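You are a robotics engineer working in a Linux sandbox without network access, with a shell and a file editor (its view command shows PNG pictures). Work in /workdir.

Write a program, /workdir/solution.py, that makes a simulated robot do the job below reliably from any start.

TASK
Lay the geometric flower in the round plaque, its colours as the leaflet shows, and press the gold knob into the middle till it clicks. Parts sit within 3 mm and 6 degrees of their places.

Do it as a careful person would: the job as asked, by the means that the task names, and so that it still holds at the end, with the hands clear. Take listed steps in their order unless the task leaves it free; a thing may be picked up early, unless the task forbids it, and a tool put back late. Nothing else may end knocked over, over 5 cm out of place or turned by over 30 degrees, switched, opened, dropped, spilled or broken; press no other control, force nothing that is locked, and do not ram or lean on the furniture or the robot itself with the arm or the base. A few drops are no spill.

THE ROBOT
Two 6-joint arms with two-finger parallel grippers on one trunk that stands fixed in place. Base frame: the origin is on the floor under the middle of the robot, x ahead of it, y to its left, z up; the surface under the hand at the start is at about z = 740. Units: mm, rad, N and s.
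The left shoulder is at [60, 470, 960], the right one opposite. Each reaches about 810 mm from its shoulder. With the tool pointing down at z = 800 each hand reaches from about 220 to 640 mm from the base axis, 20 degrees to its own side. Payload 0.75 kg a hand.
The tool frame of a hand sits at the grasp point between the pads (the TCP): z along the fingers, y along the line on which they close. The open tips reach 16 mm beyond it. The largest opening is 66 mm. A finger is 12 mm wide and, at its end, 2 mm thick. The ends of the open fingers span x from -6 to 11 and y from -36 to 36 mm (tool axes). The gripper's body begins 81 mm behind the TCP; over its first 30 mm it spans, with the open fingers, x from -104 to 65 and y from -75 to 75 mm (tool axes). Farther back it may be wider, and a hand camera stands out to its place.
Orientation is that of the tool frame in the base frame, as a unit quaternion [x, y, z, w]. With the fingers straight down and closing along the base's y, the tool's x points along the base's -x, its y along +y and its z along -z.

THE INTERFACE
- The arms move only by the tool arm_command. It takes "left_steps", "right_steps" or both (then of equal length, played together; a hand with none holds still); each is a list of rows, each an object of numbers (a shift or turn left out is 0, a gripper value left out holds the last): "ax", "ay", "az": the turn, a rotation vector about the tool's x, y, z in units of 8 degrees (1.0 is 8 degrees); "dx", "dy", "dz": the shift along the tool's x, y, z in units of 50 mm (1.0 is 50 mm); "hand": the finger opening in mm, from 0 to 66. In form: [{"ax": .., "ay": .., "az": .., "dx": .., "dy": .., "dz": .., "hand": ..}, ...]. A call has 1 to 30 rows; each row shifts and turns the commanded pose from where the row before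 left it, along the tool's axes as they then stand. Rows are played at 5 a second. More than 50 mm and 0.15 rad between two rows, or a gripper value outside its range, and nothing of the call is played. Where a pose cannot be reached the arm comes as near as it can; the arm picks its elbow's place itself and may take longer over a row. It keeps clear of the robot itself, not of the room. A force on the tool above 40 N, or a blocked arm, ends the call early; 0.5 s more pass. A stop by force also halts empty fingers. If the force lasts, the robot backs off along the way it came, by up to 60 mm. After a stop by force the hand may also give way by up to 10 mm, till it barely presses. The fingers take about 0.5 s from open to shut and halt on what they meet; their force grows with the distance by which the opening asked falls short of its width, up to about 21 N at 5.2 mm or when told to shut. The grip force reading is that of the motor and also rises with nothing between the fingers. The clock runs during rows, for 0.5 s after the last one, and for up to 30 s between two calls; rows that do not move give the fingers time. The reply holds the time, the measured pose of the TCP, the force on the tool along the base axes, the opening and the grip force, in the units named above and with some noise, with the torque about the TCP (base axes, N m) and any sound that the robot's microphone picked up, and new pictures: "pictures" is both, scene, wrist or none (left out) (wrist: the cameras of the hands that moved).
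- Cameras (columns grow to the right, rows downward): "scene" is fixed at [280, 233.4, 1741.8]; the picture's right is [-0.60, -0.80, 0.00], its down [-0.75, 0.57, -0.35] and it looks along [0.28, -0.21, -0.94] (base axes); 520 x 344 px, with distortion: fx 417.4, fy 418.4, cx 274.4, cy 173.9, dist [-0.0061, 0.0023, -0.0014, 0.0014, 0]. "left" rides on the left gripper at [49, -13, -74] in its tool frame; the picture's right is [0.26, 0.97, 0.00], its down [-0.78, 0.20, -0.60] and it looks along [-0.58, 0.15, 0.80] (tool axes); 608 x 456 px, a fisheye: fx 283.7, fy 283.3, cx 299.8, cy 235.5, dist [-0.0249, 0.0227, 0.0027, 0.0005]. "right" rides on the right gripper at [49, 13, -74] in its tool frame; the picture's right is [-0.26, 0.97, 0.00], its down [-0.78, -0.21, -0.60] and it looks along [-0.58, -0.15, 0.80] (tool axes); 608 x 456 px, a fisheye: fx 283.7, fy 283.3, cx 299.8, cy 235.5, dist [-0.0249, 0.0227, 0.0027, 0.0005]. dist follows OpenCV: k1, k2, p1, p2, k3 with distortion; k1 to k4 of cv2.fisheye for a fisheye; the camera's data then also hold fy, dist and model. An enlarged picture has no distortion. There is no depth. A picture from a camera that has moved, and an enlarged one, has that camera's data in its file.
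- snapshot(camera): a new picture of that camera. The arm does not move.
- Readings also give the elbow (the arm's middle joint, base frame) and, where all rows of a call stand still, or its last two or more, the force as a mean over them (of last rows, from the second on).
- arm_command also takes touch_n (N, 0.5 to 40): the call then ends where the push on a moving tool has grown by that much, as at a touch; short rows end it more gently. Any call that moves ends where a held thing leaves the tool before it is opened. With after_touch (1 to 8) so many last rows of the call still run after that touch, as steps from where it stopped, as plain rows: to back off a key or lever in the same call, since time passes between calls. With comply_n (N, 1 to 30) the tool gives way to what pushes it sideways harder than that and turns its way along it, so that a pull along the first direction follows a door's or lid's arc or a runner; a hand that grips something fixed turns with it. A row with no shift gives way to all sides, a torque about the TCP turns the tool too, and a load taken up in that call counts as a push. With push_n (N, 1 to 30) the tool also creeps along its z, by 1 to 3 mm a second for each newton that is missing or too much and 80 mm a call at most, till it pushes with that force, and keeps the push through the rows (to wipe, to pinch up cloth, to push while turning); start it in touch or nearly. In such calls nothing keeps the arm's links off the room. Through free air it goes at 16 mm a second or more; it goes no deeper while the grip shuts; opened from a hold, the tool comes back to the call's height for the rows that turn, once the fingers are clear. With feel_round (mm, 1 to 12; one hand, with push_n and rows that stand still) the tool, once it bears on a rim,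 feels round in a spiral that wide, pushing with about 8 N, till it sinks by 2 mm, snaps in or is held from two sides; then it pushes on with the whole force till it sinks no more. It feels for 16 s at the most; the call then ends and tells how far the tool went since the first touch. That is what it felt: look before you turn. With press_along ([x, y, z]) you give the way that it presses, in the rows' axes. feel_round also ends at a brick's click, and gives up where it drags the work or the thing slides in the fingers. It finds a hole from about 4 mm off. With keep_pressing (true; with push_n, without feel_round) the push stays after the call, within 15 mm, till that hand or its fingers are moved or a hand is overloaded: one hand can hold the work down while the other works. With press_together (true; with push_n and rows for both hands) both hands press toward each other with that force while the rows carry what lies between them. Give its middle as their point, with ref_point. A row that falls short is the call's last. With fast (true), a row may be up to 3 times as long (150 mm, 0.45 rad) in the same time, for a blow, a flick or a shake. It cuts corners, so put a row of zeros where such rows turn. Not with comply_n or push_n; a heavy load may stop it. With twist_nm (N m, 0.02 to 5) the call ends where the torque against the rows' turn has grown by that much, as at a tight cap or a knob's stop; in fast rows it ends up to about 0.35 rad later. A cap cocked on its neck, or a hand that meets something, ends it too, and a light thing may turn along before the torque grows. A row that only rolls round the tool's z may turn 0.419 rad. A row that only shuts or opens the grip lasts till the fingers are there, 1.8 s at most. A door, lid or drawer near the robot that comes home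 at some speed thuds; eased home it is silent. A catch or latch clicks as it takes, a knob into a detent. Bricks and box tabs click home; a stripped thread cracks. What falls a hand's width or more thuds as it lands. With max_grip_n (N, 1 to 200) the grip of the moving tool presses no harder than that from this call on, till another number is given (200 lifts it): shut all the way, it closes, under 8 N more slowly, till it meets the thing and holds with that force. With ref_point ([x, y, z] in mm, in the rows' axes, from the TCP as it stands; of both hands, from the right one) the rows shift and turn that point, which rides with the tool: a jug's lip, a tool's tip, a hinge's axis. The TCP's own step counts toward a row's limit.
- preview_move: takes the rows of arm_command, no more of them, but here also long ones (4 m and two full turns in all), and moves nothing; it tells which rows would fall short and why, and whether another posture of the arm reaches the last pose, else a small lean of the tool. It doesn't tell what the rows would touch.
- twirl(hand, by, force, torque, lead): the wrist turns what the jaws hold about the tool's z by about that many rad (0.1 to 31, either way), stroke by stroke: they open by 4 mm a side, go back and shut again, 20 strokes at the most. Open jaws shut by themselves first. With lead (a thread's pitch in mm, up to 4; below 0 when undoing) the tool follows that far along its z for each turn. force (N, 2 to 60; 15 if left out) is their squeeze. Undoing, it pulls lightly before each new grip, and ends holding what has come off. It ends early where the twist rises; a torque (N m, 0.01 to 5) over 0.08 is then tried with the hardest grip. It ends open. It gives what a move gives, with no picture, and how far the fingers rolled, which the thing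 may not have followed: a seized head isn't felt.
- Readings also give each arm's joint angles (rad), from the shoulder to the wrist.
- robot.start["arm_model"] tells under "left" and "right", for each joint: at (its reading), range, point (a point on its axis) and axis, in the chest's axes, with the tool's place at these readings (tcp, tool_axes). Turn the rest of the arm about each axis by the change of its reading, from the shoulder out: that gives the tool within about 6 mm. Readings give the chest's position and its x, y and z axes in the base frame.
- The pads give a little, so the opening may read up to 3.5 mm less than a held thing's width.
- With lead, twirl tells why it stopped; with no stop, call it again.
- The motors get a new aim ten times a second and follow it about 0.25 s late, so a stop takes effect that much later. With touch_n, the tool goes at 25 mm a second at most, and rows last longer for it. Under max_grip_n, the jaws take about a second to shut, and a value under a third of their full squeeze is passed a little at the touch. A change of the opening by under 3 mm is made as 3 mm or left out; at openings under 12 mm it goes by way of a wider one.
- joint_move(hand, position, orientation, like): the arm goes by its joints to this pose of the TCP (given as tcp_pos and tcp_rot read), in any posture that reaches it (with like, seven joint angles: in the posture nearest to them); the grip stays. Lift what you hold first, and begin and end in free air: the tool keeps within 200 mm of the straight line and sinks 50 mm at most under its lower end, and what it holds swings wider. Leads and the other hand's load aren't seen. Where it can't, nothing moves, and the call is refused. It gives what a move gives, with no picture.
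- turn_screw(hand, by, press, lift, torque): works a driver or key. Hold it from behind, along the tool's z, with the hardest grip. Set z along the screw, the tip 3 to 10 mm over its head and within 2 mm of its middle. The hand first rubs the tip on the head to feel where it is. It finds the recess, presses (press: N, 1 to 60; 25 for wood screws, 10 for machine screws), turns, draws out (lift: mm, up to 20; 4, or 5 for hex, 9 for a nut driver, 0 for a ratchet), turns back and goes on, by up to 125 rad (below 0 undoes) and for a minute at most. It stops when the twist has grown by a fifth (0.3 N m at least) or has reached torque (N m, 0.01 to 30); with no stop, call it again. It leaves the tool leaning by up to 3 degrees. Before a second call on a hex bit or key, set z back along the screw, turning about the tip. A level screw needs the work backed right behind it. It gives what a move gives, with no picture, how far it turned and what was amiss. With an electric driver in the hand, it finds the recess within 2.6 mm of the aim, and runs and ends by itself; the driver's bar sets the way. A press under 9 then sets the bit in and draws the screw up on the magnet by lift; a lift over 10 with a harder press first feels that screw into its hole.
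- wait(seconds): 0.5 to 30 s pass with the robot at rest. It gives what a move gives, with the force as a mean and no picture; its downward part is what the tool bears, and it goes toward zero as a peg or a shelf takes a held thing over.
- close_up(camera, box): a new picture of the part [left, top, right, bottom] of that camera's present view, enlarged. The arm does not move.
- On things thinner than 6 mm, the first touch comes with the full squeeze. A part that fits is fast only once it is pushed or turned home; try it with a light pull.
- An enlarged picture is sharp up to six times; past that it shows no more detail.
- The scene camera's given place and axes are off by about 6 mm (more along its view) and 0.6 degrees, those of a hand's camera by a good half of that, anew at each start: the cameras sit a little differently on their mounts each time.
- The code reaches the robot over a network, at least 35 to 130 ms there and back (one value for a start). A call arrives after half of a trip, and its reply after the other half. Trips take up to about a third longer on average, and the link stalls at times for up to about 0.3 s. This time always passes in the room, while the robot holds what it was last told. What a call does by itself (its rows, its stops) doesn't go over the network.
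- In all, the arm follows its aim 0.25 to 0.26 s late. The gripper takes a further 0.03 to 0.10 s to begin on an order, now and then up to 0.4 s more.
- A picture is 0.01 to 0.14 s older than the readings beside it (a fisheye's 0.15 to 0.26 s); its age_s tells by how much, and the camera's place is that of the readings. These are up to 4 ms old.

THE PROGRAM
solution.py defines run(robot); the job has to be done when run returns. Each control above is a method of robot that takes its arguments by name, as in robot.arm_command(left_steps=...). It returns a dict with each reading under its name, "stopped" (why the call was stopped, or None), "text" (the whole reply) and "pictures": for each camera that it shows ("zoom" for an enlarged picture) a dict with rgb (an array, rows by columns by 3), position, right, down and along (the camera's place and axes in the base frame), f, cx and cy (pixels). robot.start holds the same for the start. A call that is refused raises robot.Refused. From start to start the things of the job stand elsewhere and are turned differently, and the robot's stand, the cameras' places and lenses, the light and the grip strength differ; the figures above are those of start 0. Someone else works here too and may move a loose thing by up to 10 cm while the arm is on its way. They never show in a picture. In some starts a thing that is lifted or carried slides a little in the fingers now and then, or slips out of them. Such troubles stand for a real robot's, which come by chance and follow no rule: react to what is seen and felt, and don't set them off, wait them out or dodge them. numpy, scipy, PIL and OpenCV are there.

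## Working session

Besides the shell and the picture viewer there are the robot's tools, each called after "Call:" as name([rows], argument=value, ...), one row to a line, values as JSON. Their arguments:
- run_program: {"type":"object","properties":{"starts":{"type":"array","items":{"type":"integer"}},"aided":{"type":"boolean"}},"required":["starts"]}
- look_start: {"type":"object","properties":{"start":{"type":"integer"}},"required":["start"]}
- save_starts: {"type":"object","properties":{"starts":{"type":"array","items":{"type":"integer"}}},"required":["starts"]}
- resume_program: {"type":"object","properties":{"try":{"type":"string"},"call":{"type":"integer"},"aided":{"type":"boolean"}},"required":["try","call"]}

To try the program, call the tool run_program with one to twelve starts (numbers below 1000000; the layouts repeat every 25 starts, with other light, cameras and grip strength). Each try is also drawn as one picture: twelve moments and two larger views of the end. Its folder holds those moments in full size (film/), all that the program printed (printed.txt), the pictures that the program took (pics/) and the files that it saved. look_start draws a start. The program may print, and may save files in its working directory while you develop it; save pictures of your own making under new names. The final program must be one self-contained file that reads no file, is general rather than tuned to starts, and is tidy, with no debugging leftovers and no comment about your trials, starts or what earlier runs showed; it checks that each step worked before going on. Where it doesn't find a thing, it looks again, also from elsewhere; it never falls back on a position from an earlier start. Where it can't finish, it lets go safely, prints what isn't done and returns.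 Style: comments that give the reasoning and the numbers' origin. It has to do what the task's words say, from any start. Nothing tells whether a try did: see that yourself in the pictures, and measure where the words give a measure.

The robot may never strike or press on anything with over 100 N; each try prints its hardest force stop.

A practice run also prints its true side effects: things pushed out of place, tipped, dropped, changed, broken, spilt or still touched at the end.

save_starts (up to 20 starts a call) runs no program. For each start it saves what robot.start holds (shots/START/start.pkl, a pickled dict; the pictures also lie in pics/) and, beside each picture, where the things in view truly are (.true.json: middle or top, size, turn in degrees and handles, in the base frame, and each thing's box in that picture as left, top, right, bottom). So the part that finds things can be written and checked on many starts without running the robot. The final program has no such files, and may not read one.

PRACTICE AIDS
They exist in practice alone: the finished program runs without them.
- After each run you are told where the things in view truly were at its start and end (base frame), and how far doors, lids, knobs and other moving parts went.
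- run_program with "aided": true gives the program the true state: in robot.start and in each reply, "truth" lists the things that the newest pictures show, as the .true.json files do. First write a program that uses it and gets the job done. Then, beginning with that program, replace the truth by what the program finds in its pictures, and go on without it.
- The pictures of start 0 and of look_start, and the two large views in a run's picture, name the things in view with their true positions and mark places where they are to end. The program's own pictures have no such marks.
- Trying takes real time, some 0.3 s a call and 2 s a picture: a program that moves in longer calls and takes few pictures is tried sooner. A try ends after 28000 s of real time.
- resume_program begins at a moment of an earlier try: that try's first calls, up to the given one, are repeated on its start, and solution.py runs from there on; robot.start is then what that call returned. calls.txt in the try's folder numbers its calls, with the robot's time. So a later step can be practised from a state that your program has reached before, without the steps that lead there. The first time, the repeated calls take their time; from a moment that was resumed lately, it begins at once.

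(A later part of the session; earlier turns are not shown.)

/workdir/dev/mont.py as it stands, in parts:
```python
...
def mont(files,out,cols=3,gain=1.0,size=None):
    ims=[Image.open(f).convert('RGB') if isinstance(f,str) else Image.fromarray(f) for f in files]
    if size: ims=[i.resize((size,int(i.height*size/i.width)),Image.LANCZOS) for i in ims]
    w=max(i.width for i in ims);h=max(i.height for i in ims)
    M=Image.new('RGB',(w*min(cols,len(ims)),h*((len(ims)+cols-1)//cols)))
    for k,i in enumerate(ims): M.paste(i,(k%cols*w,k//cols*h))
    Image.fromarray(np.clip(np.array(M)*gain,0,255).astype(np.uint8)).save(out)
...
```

Call:
run_program(starts=[20,21,22,23,24], aided=false)

```text
start 20: the program ran to its end; ended at 843 s after 557 calls; force stops 0; side effects: none; picture: runs/036_start20/film.png
truly, at the start (base frame, mm): round plaque middle [558.0, -5.0, 751.0], turned -90.0 degrees; yellow petal middle [462.0, 350.0, 754.0], turned 80.0 degrees; teal petal middle [478.0, 255.0, 754.0], turned -5.0 degrees; yellow petal middle [557.0, 360.0, 754.0], turned -101.0 degrees; teal petal middle [478.0, 191.0, 754.0], turned 3.0 degrees; yellow petal middle [633.0, 331.0, 754.0], turned 94.0 degrees; teal petal middle [548.0, 215.0, 754.0], turned -52.0 degrees; blue petal middle [549.0, -183.0, 754.0], turned 97.0 degrees; green petal middle [434.0, -346.0, 754.0], turned -77.0 degrees; blue petal middle [668.0, -319.0, 754.0], turned -29.0 degrees; green petal middle [524.0, -267.0, 754.0], turned 96.0 degrees; blue petal middle [556.0, -346.0, 754.0], turned -102.0 degrees; green petal middle [670.0, -194.0, 752.0], turned 121.0 degrees; gold knob middle [619.0, 158.0, 756.0], turned -74.0 degrees; slim petal board middle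 [548.0, 255.0, 743.0], turned -90.0 degrees; wide petal board middle [548.0, -265.0, 743.0], turned -90.0 degrees
truly, at the end (base frame, mm): round plaque middle [549.0, -6.0, 751.0], turned -90.0 degrees; yellow petal middle [548.0, -58.0, 765.0], turned -91.0 degrees; teal petal middle [593.0, -32.0, 765.0], turned -31.0 degrees; yellow petal middle [593.0, 20.0, 765.0], turned -150.0 degrees; teal petal middle [503.0, -32.0, 765.0], turned -150.0 degrees; yellow petal middle [503.0, 20.0, 765.0], turned -31.0 degrees; teal petal middle [548.0, 46.0, 765.0], turned 90.0 degrees; blue petal middle [592.0, -82.0, 765.0], turned -60.0 degrees; green petal middle [635.0, -6.0, 765.0], turned 0.0 degrees; blue petal middle [461.0, -5.0, 765.0], turned 180.0 degrees; green petal middle [504.0, 70.0, 765.0], turned 120.0 degrees; blue petal middle [592.0, 70.0, 764.0], turned 60.0 degrees; green petal middle [504.0, -82.0, 764.0], turned -120.0 degrees; gold knob middle [549.0, -6.0, 767.0], turned -63.0 degrees
The flower is laid and the knob has clicked.

start 21: the program ran to its end; ended at 974 s after 637 calls; force stops 1, the hardest at 40 N; side effects: none; picture: runs/036_start21/film.png
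truly, at the start (base frame, mm): round plaque middle [586.0, -50.0, 751.0], turned -89.0 degrees; yellow petal middle [480.0, 268.0, 754.0], turned 7.0 degrees; teal petal middle [481.0, 204.0, 754.0], turned -5.0 degrees; yellow petal middle [551.0, 304.0, 754.0], turned 175.0 degrees; teal petal middle [481.0, 140.0, 754.0], turned 3.0 degrees; yellow petal middle [674.0, 234.0, 752.0], turned -87.0 degrees; teal petal middle [562.0, 189.0, 754.0], turned -17.0 degrees; blue petal middle [511.0, -234.0, 754.0], turned -84.0 degrees; green petal middle [669.0, -294.0, 753.0], turned -58.0 degrees; blue petal middle [589.0, -251.0, 754.0], turned -8.0 degrees; green petal middle [503.0, -379.0, 754.0], turned 3.0 degrees; blue petal middle [645.0, -376.0, 754.0], turned 119.0 degrees; green petal middle [502.0, -316.0, 754.0], turned -175.0 degrees; gold knob middle [650.0, 112.0, 756.0], turned 128.0 degrees; wide petal board middle [548.0, -315.0, 743.0], turned -90.0 degrees; slim petal board middle [551.0, 205.0, 743.0], turned -90.0 degrees
truly, at the end (base frame, mm): round plaque middle [579.0, -47.0, 751.0], turned -90.0 degrees; yellow petal middle [578.0, -98.0, 765.0], turned -91.0 degrees; teal petal middle [623.0, -73.0, 765.0], turned 149.0 degrees; yellow petal middle [623.0, -21.0, 765.0], turned -149.0 degrees; teal petal middle [533.0, -73.0, 765.0], turned -150.0 degrees; yellow petal middle [533.0, -21.0, 765.0], turned 149.0 degrees; teal petal middle [578.0, 5.0, 765.0], turned -90.0 degrees; blue petal middle [622.0, 29.0, 765.0], turned 60.0 degrees; green petal middle [534.0, -123.0, 765.0], turned -120.0 degrees; blue petal middle [622.0, -122.0, 765.0], turned -60.0 degrees; green petal middle [665.0, -47.0, 765.0], turned 0.0 degrees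; blue petal middle [491.0, -47.0, 765.0], turned 180.0 degrees; green petal middle [534.0, 28.0, 765.0], turned 120.0 degrees; gold knob middle [579.0, -47.0, 767.0], turned 77.0 degrees; wide petal board middle [548.0, -315.0, 743.0], turned -90.0 degrees
Looking again: stopped in row 4 (left hand): the force on the tool passed its limit at 40 N (the readings are from after the stop); the commanded pose is now the measured one
The flower is laid and the knob has clicked.

start 22: the program ran to its end; ended at 893 s after 585 calls; force stops 0; side effects: none; picture: runs/036_start22/film.png
truly, at the start (base frame, mm): round plaque middle [574.0, 52.0, 751.0], turned 90.0 degrees; yellow petal middle [474.0, 371.0, 754.0], turned 10.0 degrees; teal petal middle [478.0, 307.0, 754.0], turned -2.0 degrees; yellow petal middle [650.0, 402.0, 754.0], turned 57.0 degrees; teal petal middle [482.0, 243.0, 754.0], turned 6.0 degrees; yellow petal middle [537.0, 347.0, 754.0], turned -75.0 degrees; teal petal middle [640.0, 332.0, 754.0], turned 154.0 degrees; blue petal middle [506.0, -128.0, 754.0], turned 86.0 degrees; green petal middle [503.0, -215.0, 754.0], turned 175.0 degrees; blue petal middle [630.0, -134.0, 754.0], turned 15.0 degrees; green petal middle [490.0, -327.0, 752.0], turned 143.0 degrees; blue petal middle [564.0, -288.0, 754.0], turned -81.0 degrees; green petal middle [640.0, -276.0, 754.0], turned -18.0 degrees; gold knob middle [636.0, 252.0, 756.0], turned -156.0 degrees; wide petal board middle [548.0, -215.0, 743.0], turned -90.0 degrees; slim petal board middle [548.0, 311.0, 743.0], turned -87.0 degrees
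truly, at the end (base frame, mm): round plaque middle [542.0, 49.0, 751.0], turned 90.0 degrees; yellow petal middle [540.0, -3.0, 765.0], turned -90.0 degrees; teal petal middle [585.0, 23.0, 765.0], turned -32.0 degrees; yellow petal middle [496.0, 75.0, 765.0], turned -32.0 degrees; teal petal middle [495.0, 23.0, 765.0], turned -149.0 degrees; yellow petal middle [586.0, 74.0, 765.0], turned -150.0 degrees; teal petal middle [541.0, 101.0, 765.0], turned 90.0 degrees; blue petal middle [453.0, 49.0, 765.0], turned 180.0 degrees; green petal middle [628.0, 48.0, 765.0], turned 0.0 degrees; blue petal middle [586.0, 124.0, 765.0], turned 60.0 degrees; green petal middle [497.0, -26.0, 765.0], turned -120.0 degrees; blue petal middle [584.0, -27.0, 765.0], turned -60.0 degrees; green petal middle [498.0, 125.0, 765.0], turned 120.0 degrees; gold knob middle [542.0, 49.0, 767.0], turned -129.0 degrees; slim petal board middle [548.0, 311.0, 743.0], turned -87.0 degrees
Looking again: a green petal is not where it was seen
Looking again: a gold knob does not lie in its pocket
The flower is laid and the knob has clicked.

start 23: the program ran to its end; ended at 781 s after 517 calls; force stops 0; side effects: none; picture: runs/036_start23/film.png
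truly, at the start (base frame, mm): round plaque middle [558.0, 45.0, 751.0], turned -90.0 degrees; yellow petal middle [381.0, 402.0, 748.0], turned 166.0 degrees; teal petal middle [478.0, 305.0, 754.0], turned -5.0 degrees; yellow petal middle [621.0, 359.0, 754.0], turned -7.0 degrees; teal petal middle [478.0, 241.0, 754.0], turned 3.0 degrees; yellow petal middle [511.0, 411.0, 753.0], turned 161.0 degrees; teal petal middle [578.0, 300.0, 754.0], turned 177.0 degrees; blue petal middle [498.0, -126.0, 754.0], turned 155.0 degrees; green petal middle [499.0, -213.0, 754.0], turned 177.0 degrees; blue petal middle [631.0, -157.0, 754.0], turned 0.0 degrees; green petal middle [502.0, -277.0, 754.0], turned 5.0 degrees; blue petal middle [674.0, -307.0, 752.0], turned 136.0 degrees; green petal middle [615.0, -218.0, 754.0], turned 173.0 degrees; gold knob middle [563.0, 198.0, 755.0], turned -171.0 degrees; slim petal board middle [548.0, 305.0, 743.0], turned -90.0 degrees
truly, at the end (base frame, mm): round plaque middle [545.0, 42.0, 751.0], turned -94.0 degrees; yellow petal middle [540.0, -9.0, 765.0], turned 86.0 degrees; teal petal middle [587.0, 13.0, 765.0], turned -36.0 degrees; yellow petal middle [501.0, 72.0, 765.0], turned -35.0 degrees; teal petal middle [497.0, 20.0, 765.0], turned 27.0 degrees; yellow petal middle [591.0, 65.0, 765.0], turned 26.0 degrees; teal petal middle [548.0, 94.0, 765.0], turned 86.0 degrees; blue petal middle [457.0, 48.0, 765.0], turned 176.0 degrees; green petal middle [631.0, 36.0, 765.0], turned -4.0 degrees; blue petal middle [593.0, 114.0, 765.0], turned 56.0 degrees; green petal middle [506.0, 121.0, 765.0], turned 116.0 degrees; blue petal middle [583.0, -37.0, 765.0], turned -64.0 degrees; green petal middle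 [495.0, -30.0, 765.0], turned -124.0 degrees; gold knob middle [545.0, 42.0, 767.0], turned -165.0 degrees; slim petal board middle [548.0, 305.0, 743.0], turned -90.0 degrees
The flower is laid and the knob has clicked.

start 24: the program ran to its end; ended at 926 s after 605 calls; force stops 0; side effects: none; picture: runs/036_start24/film.png
truly, at the start (base frame, mm): round plaque middle [521.0, 0.0, 751.0], turned -88.0 degrees; yellow petal middle [472.0, 329.0, 754.0], turned 141.0 degrees; teal petal middle [478.0, 255.0, 754.0], turned -5.0 degrees; yellow petal middle [575.0, 344.0, 754.0], turned 87.0 degrees; teal petal middle [478.0, 191.0, 754.0], turned 3.0 degrees; yellow petal middle [657.0, 205.0, 754.0], turned 158.0 degrees; teal petal middle [564.0, 255.0, 754.0], turned 4.0 degrees; blue petal middle [567.0, -343.0, 754.0], turned -95.0 degrees; green petal middle [640.0, -201.0, 754.0], turned -98.0 degrees; blue petal middle [460.0, -211.0, 754.0], turned 84.0 degrees; green petal middle [490.0, -278.0, 754.0], turned -14.0 degrees; blue petal middle [654.0, -342.0, 753.0], turned -67.0 degrees; green petal middle [574.0, -261.0, 754.0], turned 2.0 degrees; gold knob middle [670.0, 255.0, 755.0], turned 94.0 degrees; slim petal board middle [548.0, 255.0, 743.0], turned -90.0 degrees; wide petal board middle [533.0, -260.0, 743.0], turned -92.0 degrees
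truly, at the end (base frame, mm): round plaque middle [511.0, 0.0, 751.0], turned -86.0 degrees; yellow petal middle [515.0, -52.0, 765.0], turned -86.0 degrees; teal petal middle [558.0, -23.0, 764.0], turned -26.0 degrees; yellow petal middle [553.0, 29.0, 765.0], turned 35.0 degrees; teal petal middle [468.0, -29.0, 765.0], turned -145.0 degrees; yellow petal middle [464.0, 23.0, 765.0], turned 154.0 degrees; teal petal middle [507.0, 52.0, 765.0], turned -86.0 degrees; blue petal middle [560.0, -73.0, 765.0], turned -56.0 degrees; green petal middle [473.0, -79.0, 765.0], turned -114.0 degrees; blue petal middle [549.0, 79.0, 765.0], turned 64.0 degrees; green petal middle [598.0, 7.0, 765.0], turned 4.0 degrees; blue petal middle [424.0, -7.0, 765.0], turned -176.0 degrees; green petal middle [461.0, 73.0, 765.0], turned 124.0 degrees; gold knob middle [511.0, 0.0, 767.0], turned 89.0 degrees; wide petal board middle [533.0, -260.0, 743.0], turned -92.0 degrees; slim petal board middle [548.0, 255.0, 743.0], turned -90.0 degrees
Looking again: stopped in row 5 (right hand): the held thing left the tool; the commanded pose is now the measured one
The flower is laid and the knob has clicked.
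```

View /workdir/runs/036_start21/film.png

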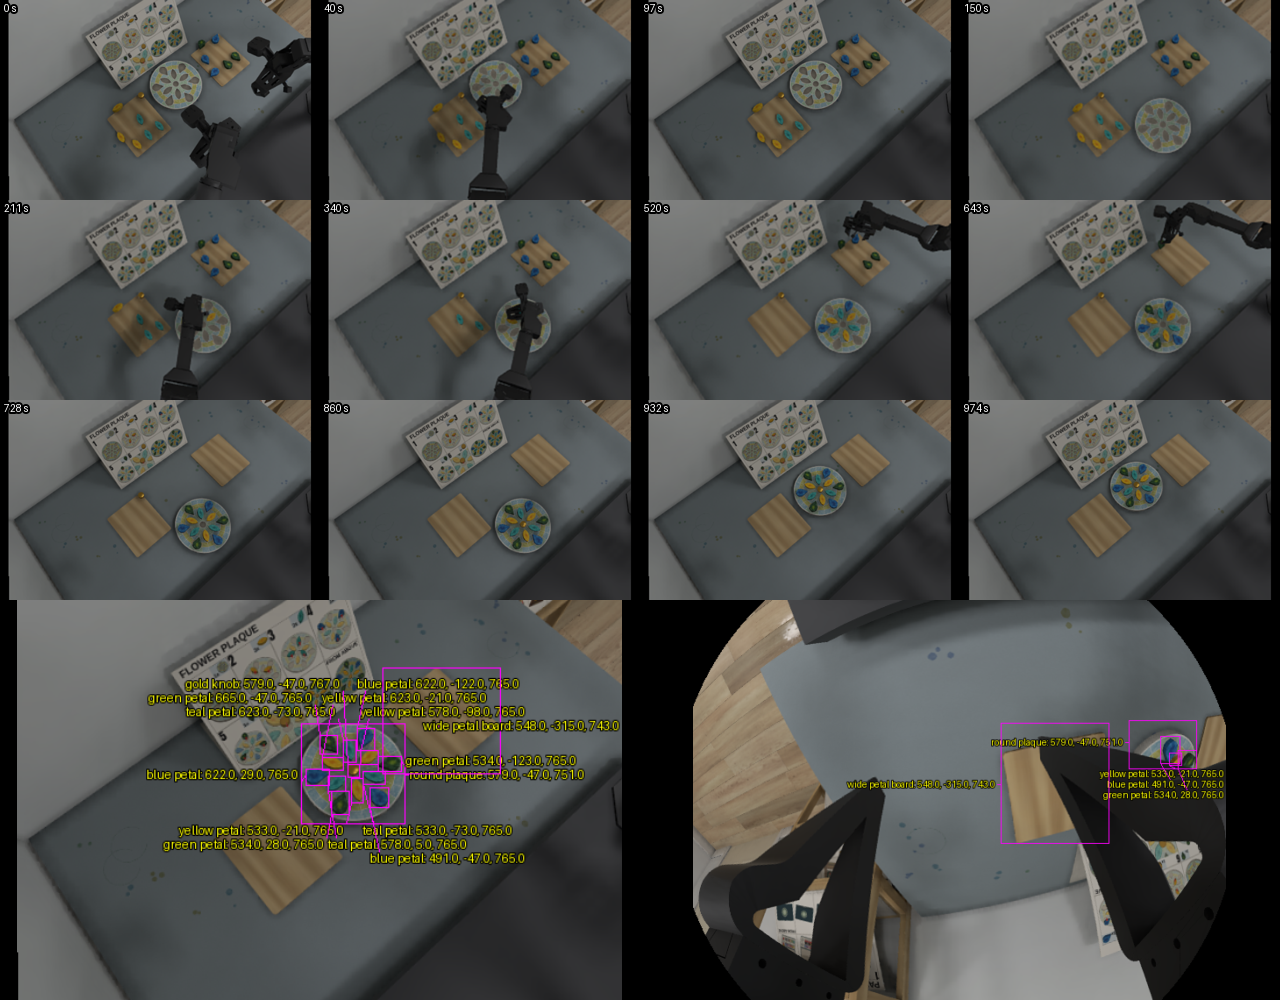

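View /workdir/runs/036_start22/film.png

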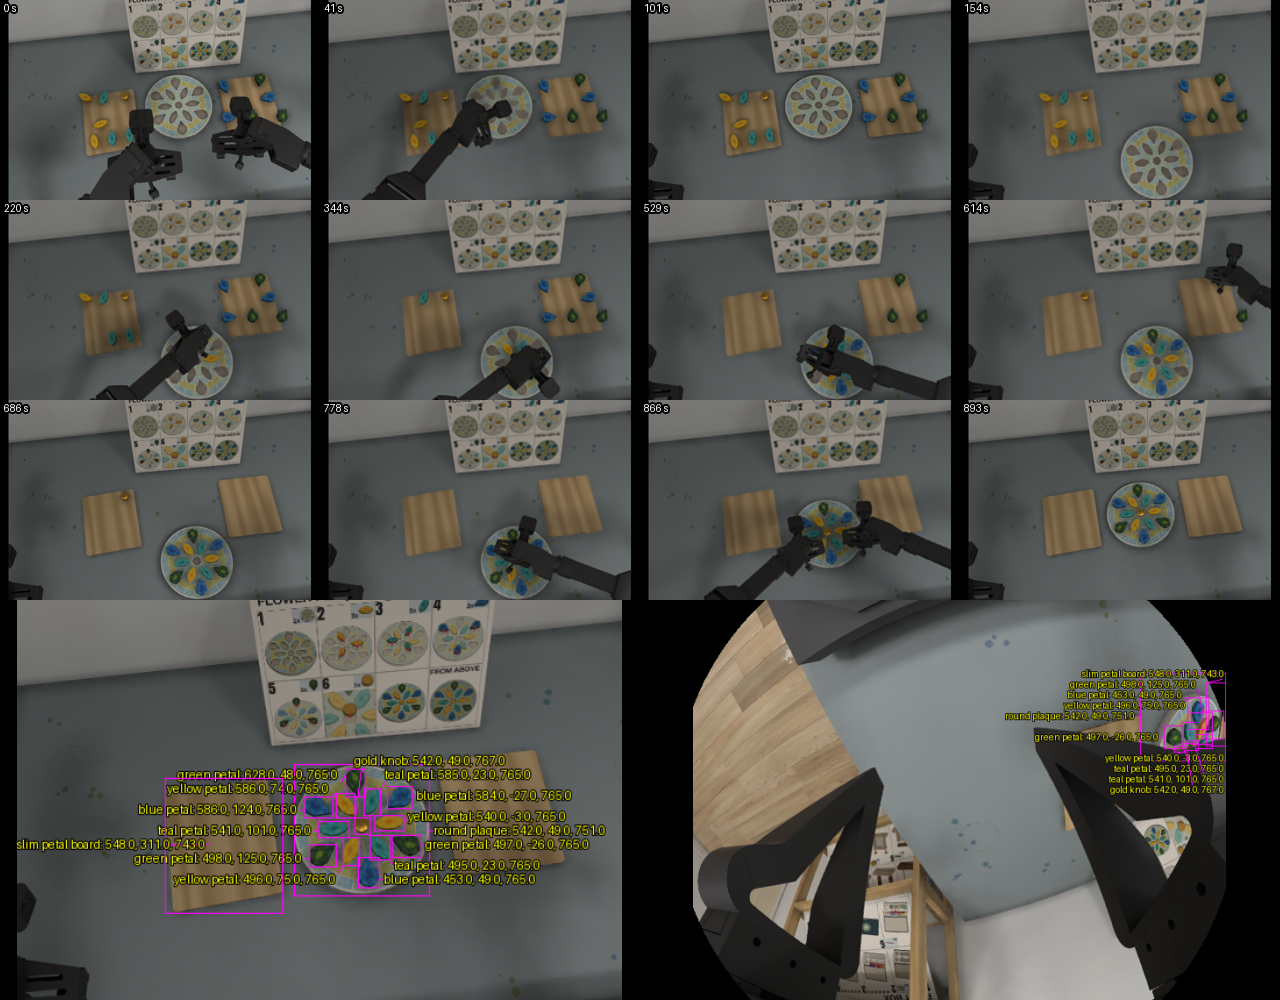

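```bash
cd /workdir; ls runs/036_start21; head -5 runs/036_start21/calls.txt | cut -c1-250; grep -n -i "stop\|heard" runs/036_start21/calls.txt | cut -c1-260 | head -20; cat dev/summ.py
```

```text
calls.txt
film
film.png
pics
printed.txt
solution.py
1 1.0 s arm_command
2 1.9 s arm_command
3 4.9 s arm_command
4 7.5 s arm_command
5 7.5 s snapshot
import sys,glob,re
for d in sorted(glob.glob(f'/workdir/runs/{sys.argv[1]}_start*')):
    L=open(d+'/notes.txt').read().split('\n')
    c=lambda w:sum(w in l for l in L)
    print(d[-11:],'plans',c(' PLAN '),'level',c(' level '),'dips',sum(' dip ' in l and ' dip ' not in p for p,l in zip(L,L[1:])),'putdown',c('PUT DOWN'),'askew',c('ASKEW'),'draw',c(' fingers ')//2, 'press',[l.split()[2] for l in L if ' press ' in l][-1:])
    for l in L:
        if 'TROUBLE' in l or ' TEXT ' in l and 'snap' not in l: print('    ',l[:150])
```

```bash
cd /workdir; tail -75 runs/036_start21/calls.txt | tr '\n' ';' | cut -c1-3000; echo; ls runs/036_start21/pics | tail -30 | tr '\n' ' '; echo; ls runs/036_start21/film; echo; awk '$2>686 && $2<835' runs/036_start22/calls.txt | grep -v arm_command | tr '\n' ';'; echo;  ls runs/036_start22/pics | grep png | tail -40 | tr '\n' ' '; cat dev/mont.py
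```

```text
563 862.4 s close_up;564 864.7 s arm_command;565 867.3 s arm_command;566 869.4 s arm_command;567 872.0 s arm_command;568 873.8 s arm_command;569 873.9 s snapshot;570 875.5 s arm_command;571 877.8 s arm_command;572 879.6 s arm_command;573 879.7 s snapshot;574 881.5 s arm_command;575 883.9 s arm_command;576 885.4 s arm_command;577 887.0 s arm_command;578 888.6 s arm_command;579 890.2 s arm_command;580 891.7 s arm_command;581 893.3 s arm_command;582 894.9 s arm_command;583 896.5 s arm_command;584 898.0 s arm_command;585 899.6 s arm_command;586 901.2 s arm_command;587 902.8 s arm_command;588 904.3 s arm_command;589 905.9 s arm_command;590 907.5 s arm_command;591 909.0 s arm_command;592 910.6 s arm_command;593 912.2 s arm_command;594 913.7 s arm_command;595 915.3 s arm_command;596 916.9 s arm_command;597 918.2 s arm_command;598 919.5 s arm_command;599 921.5 s arm_command;600 922.9 s arm_command;601 924.9 s arm_command;602 928.4 s arm_command;603 931.6 s arm_command;604 931.6 s snapshot;605 931.9 s close_up;606 932.2 s snapshot;607 932.2 s close_up;608 932.4 s close_up;609 932.9 s close_up;610 935.1 s arm_command;611 937.9 s arm_command;612 940.0 s arm_command;613 942.4 s arm_command;614 944.2 s arm_command;615 944.3 s snapshot;616 946.0 s arm_command;617 948.1 s arm_command;618 950.0 s arm_command;619 950.1 s snapshot;620 951.7 s arm_command;621 954.1 s arm_command;622 955.7 s arm_command;623 957.2 s arm_command;624 958.8 s arm_command;625 960.4 s arm_command;626 962.0 s arm_command;627 963.1 s arm_command;628 964.5 s arm_command;629 965.9 s arm_command;630 969.5 s arm_command;631 972.6 s arm_command;632 972.7 s snapshot;633 972.9 s close_up;634 973.2 s snapshot;635 973.3 s close_up;636 973.5 s close_up;637 974.0 s close_up;

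626_right.json 626_right.png 658_scene.json 658_scene.png 659_zoom.json 659_zoom.png 660_scene.json 660_scene.png 661_zoom.json 661_zoom.png 662_zoom.json 662_zoom.png 663_zoom.json 663_zoom.png 669_left.json 669_left.png 673_right.json 673_right.png 686_scene.json 686_scene.png 687_zoom.json 687_zoom.png 688_scene.json 688_scene.png 689_zoom.json 689_zoom.png 690_zoom.json 690_zoom.png 691_zoom.json 691_zoom.png 
00_0s.png
01_40s.png
02_97s.png
03_150s.png
04_211s.png
05_340s.png
06_520s.png
07_643s.png
08_728s.png
09_860s.png
10_932s.png
11_974s.png

440 686.1 s close_up;441 686.4 s close_up;442 686.9 s close_up;445 692.1 s snapshot;449 697.7 s snapshot;455 708.8 s close_up;456 709.2 s snapshot;458 711.3 s close_up;459 711.8 s snapshot;469 729.2 s snapshot;472 736.5 s snapshot;473 736.8 s close_up;474 737.2 s snapshot;475 737.3 s close_up;476 737.4 s close_up;477 738.0 s close_up;480 743.6 s snapshot;483 751.6 s snapshot;489 762.4 s close_up;490 762.8 s snapshot;492 765.0 s close_up;493 765.4 s snapshot;502 779.4 s close_up;503 779.8 s snapshot;505 782.0 s close_up;506 782.4 s snapshot;516 799.5 s snapshot;518 802.0 s snapshot;529 820.0 s snapshot;530 820.3 s close_up;531 820.6 s snapshot;532 820.8 s close_up;533 820.9 s close_up;534 821.5 s close_up;535 821.6 s snapshot;536 821.9 s close_up;537 822.3 s snapshot;538 822.4 s close_up;539 822.5 s close_up;540 823.1 s close_up;546 834.7 s snapshot;
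507_left.png 518_left.png 521_scene.png 522_zoom.png 523_scene.png 524_zoom.png 525_zoom.png 526_zoom.png 529_right.png 532_right.png 538_zoom.png 539_right.png 541_zoom.png 542_right.png 552_zoom.png 553_right.png 555_zoom.png 556_right.png 566_right.png 568_right.png 580_scene.png 581_zoom.png 582_scene.png 583_zoom.png 584_zoom.png 585_zoom.png 586_scene.png 587_zoom.png 588_scene.png 589_zoom.png 590_zoom.png 591_zoom.png 597_left.png 601_right.png 632_scene.png 633_zoom.png 634_scene.png 635_zoom.png 636_zoom.png 637_zoom.png import sys,numpy as np
from PIL import Image
def mont(files,out,cols=3,gain=1.0,size=None):
    ims=[Image.open(f).convert('RGB') if isinstance(f,str) else Image.fromarray(f) for f in files]
    if size: ims=[i.resize((size,int(i.height*size/i.width)),Image.LANCZOS) for i in ims]
    w=max(i.width for i in ims);h=max(i.height for i in ims)
    M=Image.new('RGB',(w*min(cols,len(ims)),h*((len(ims)+cols-1)//cols)))
    for k,i in enumerate(ims): M.paste(i,(k%cols*w,k//cols*h))
    Image.fromarray(np.clip(np.array(M)*gain,0,255).astype(np.uint8)).save(out)
if __name__=='__main__': mont(sys.argv[3:],'/workdir/dev/m.png',int(sys.argv[1]),float(sys.argv[2]))
```

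```bash
cd /workdir/dev; P=../runs/036_start22/pics; python3 -c "
from mont import mont
P='$P/'
mont([P+n+'.png' for n in ('507_left','518_left','522_zoom','529_right','532_right','538_zoom','541_zoom','552_zoom','568_right')],'m.png',3,1.4,430)
"; python3 -c "
from mont import mont
P='../runs/036_start21/'
mont([P+'film/10_932s.png',P+'pics/659_zoom.png',P+'pics/687_zoom.png'],'z.png',3,1.4,430)
"
```

```text
(no output)
```

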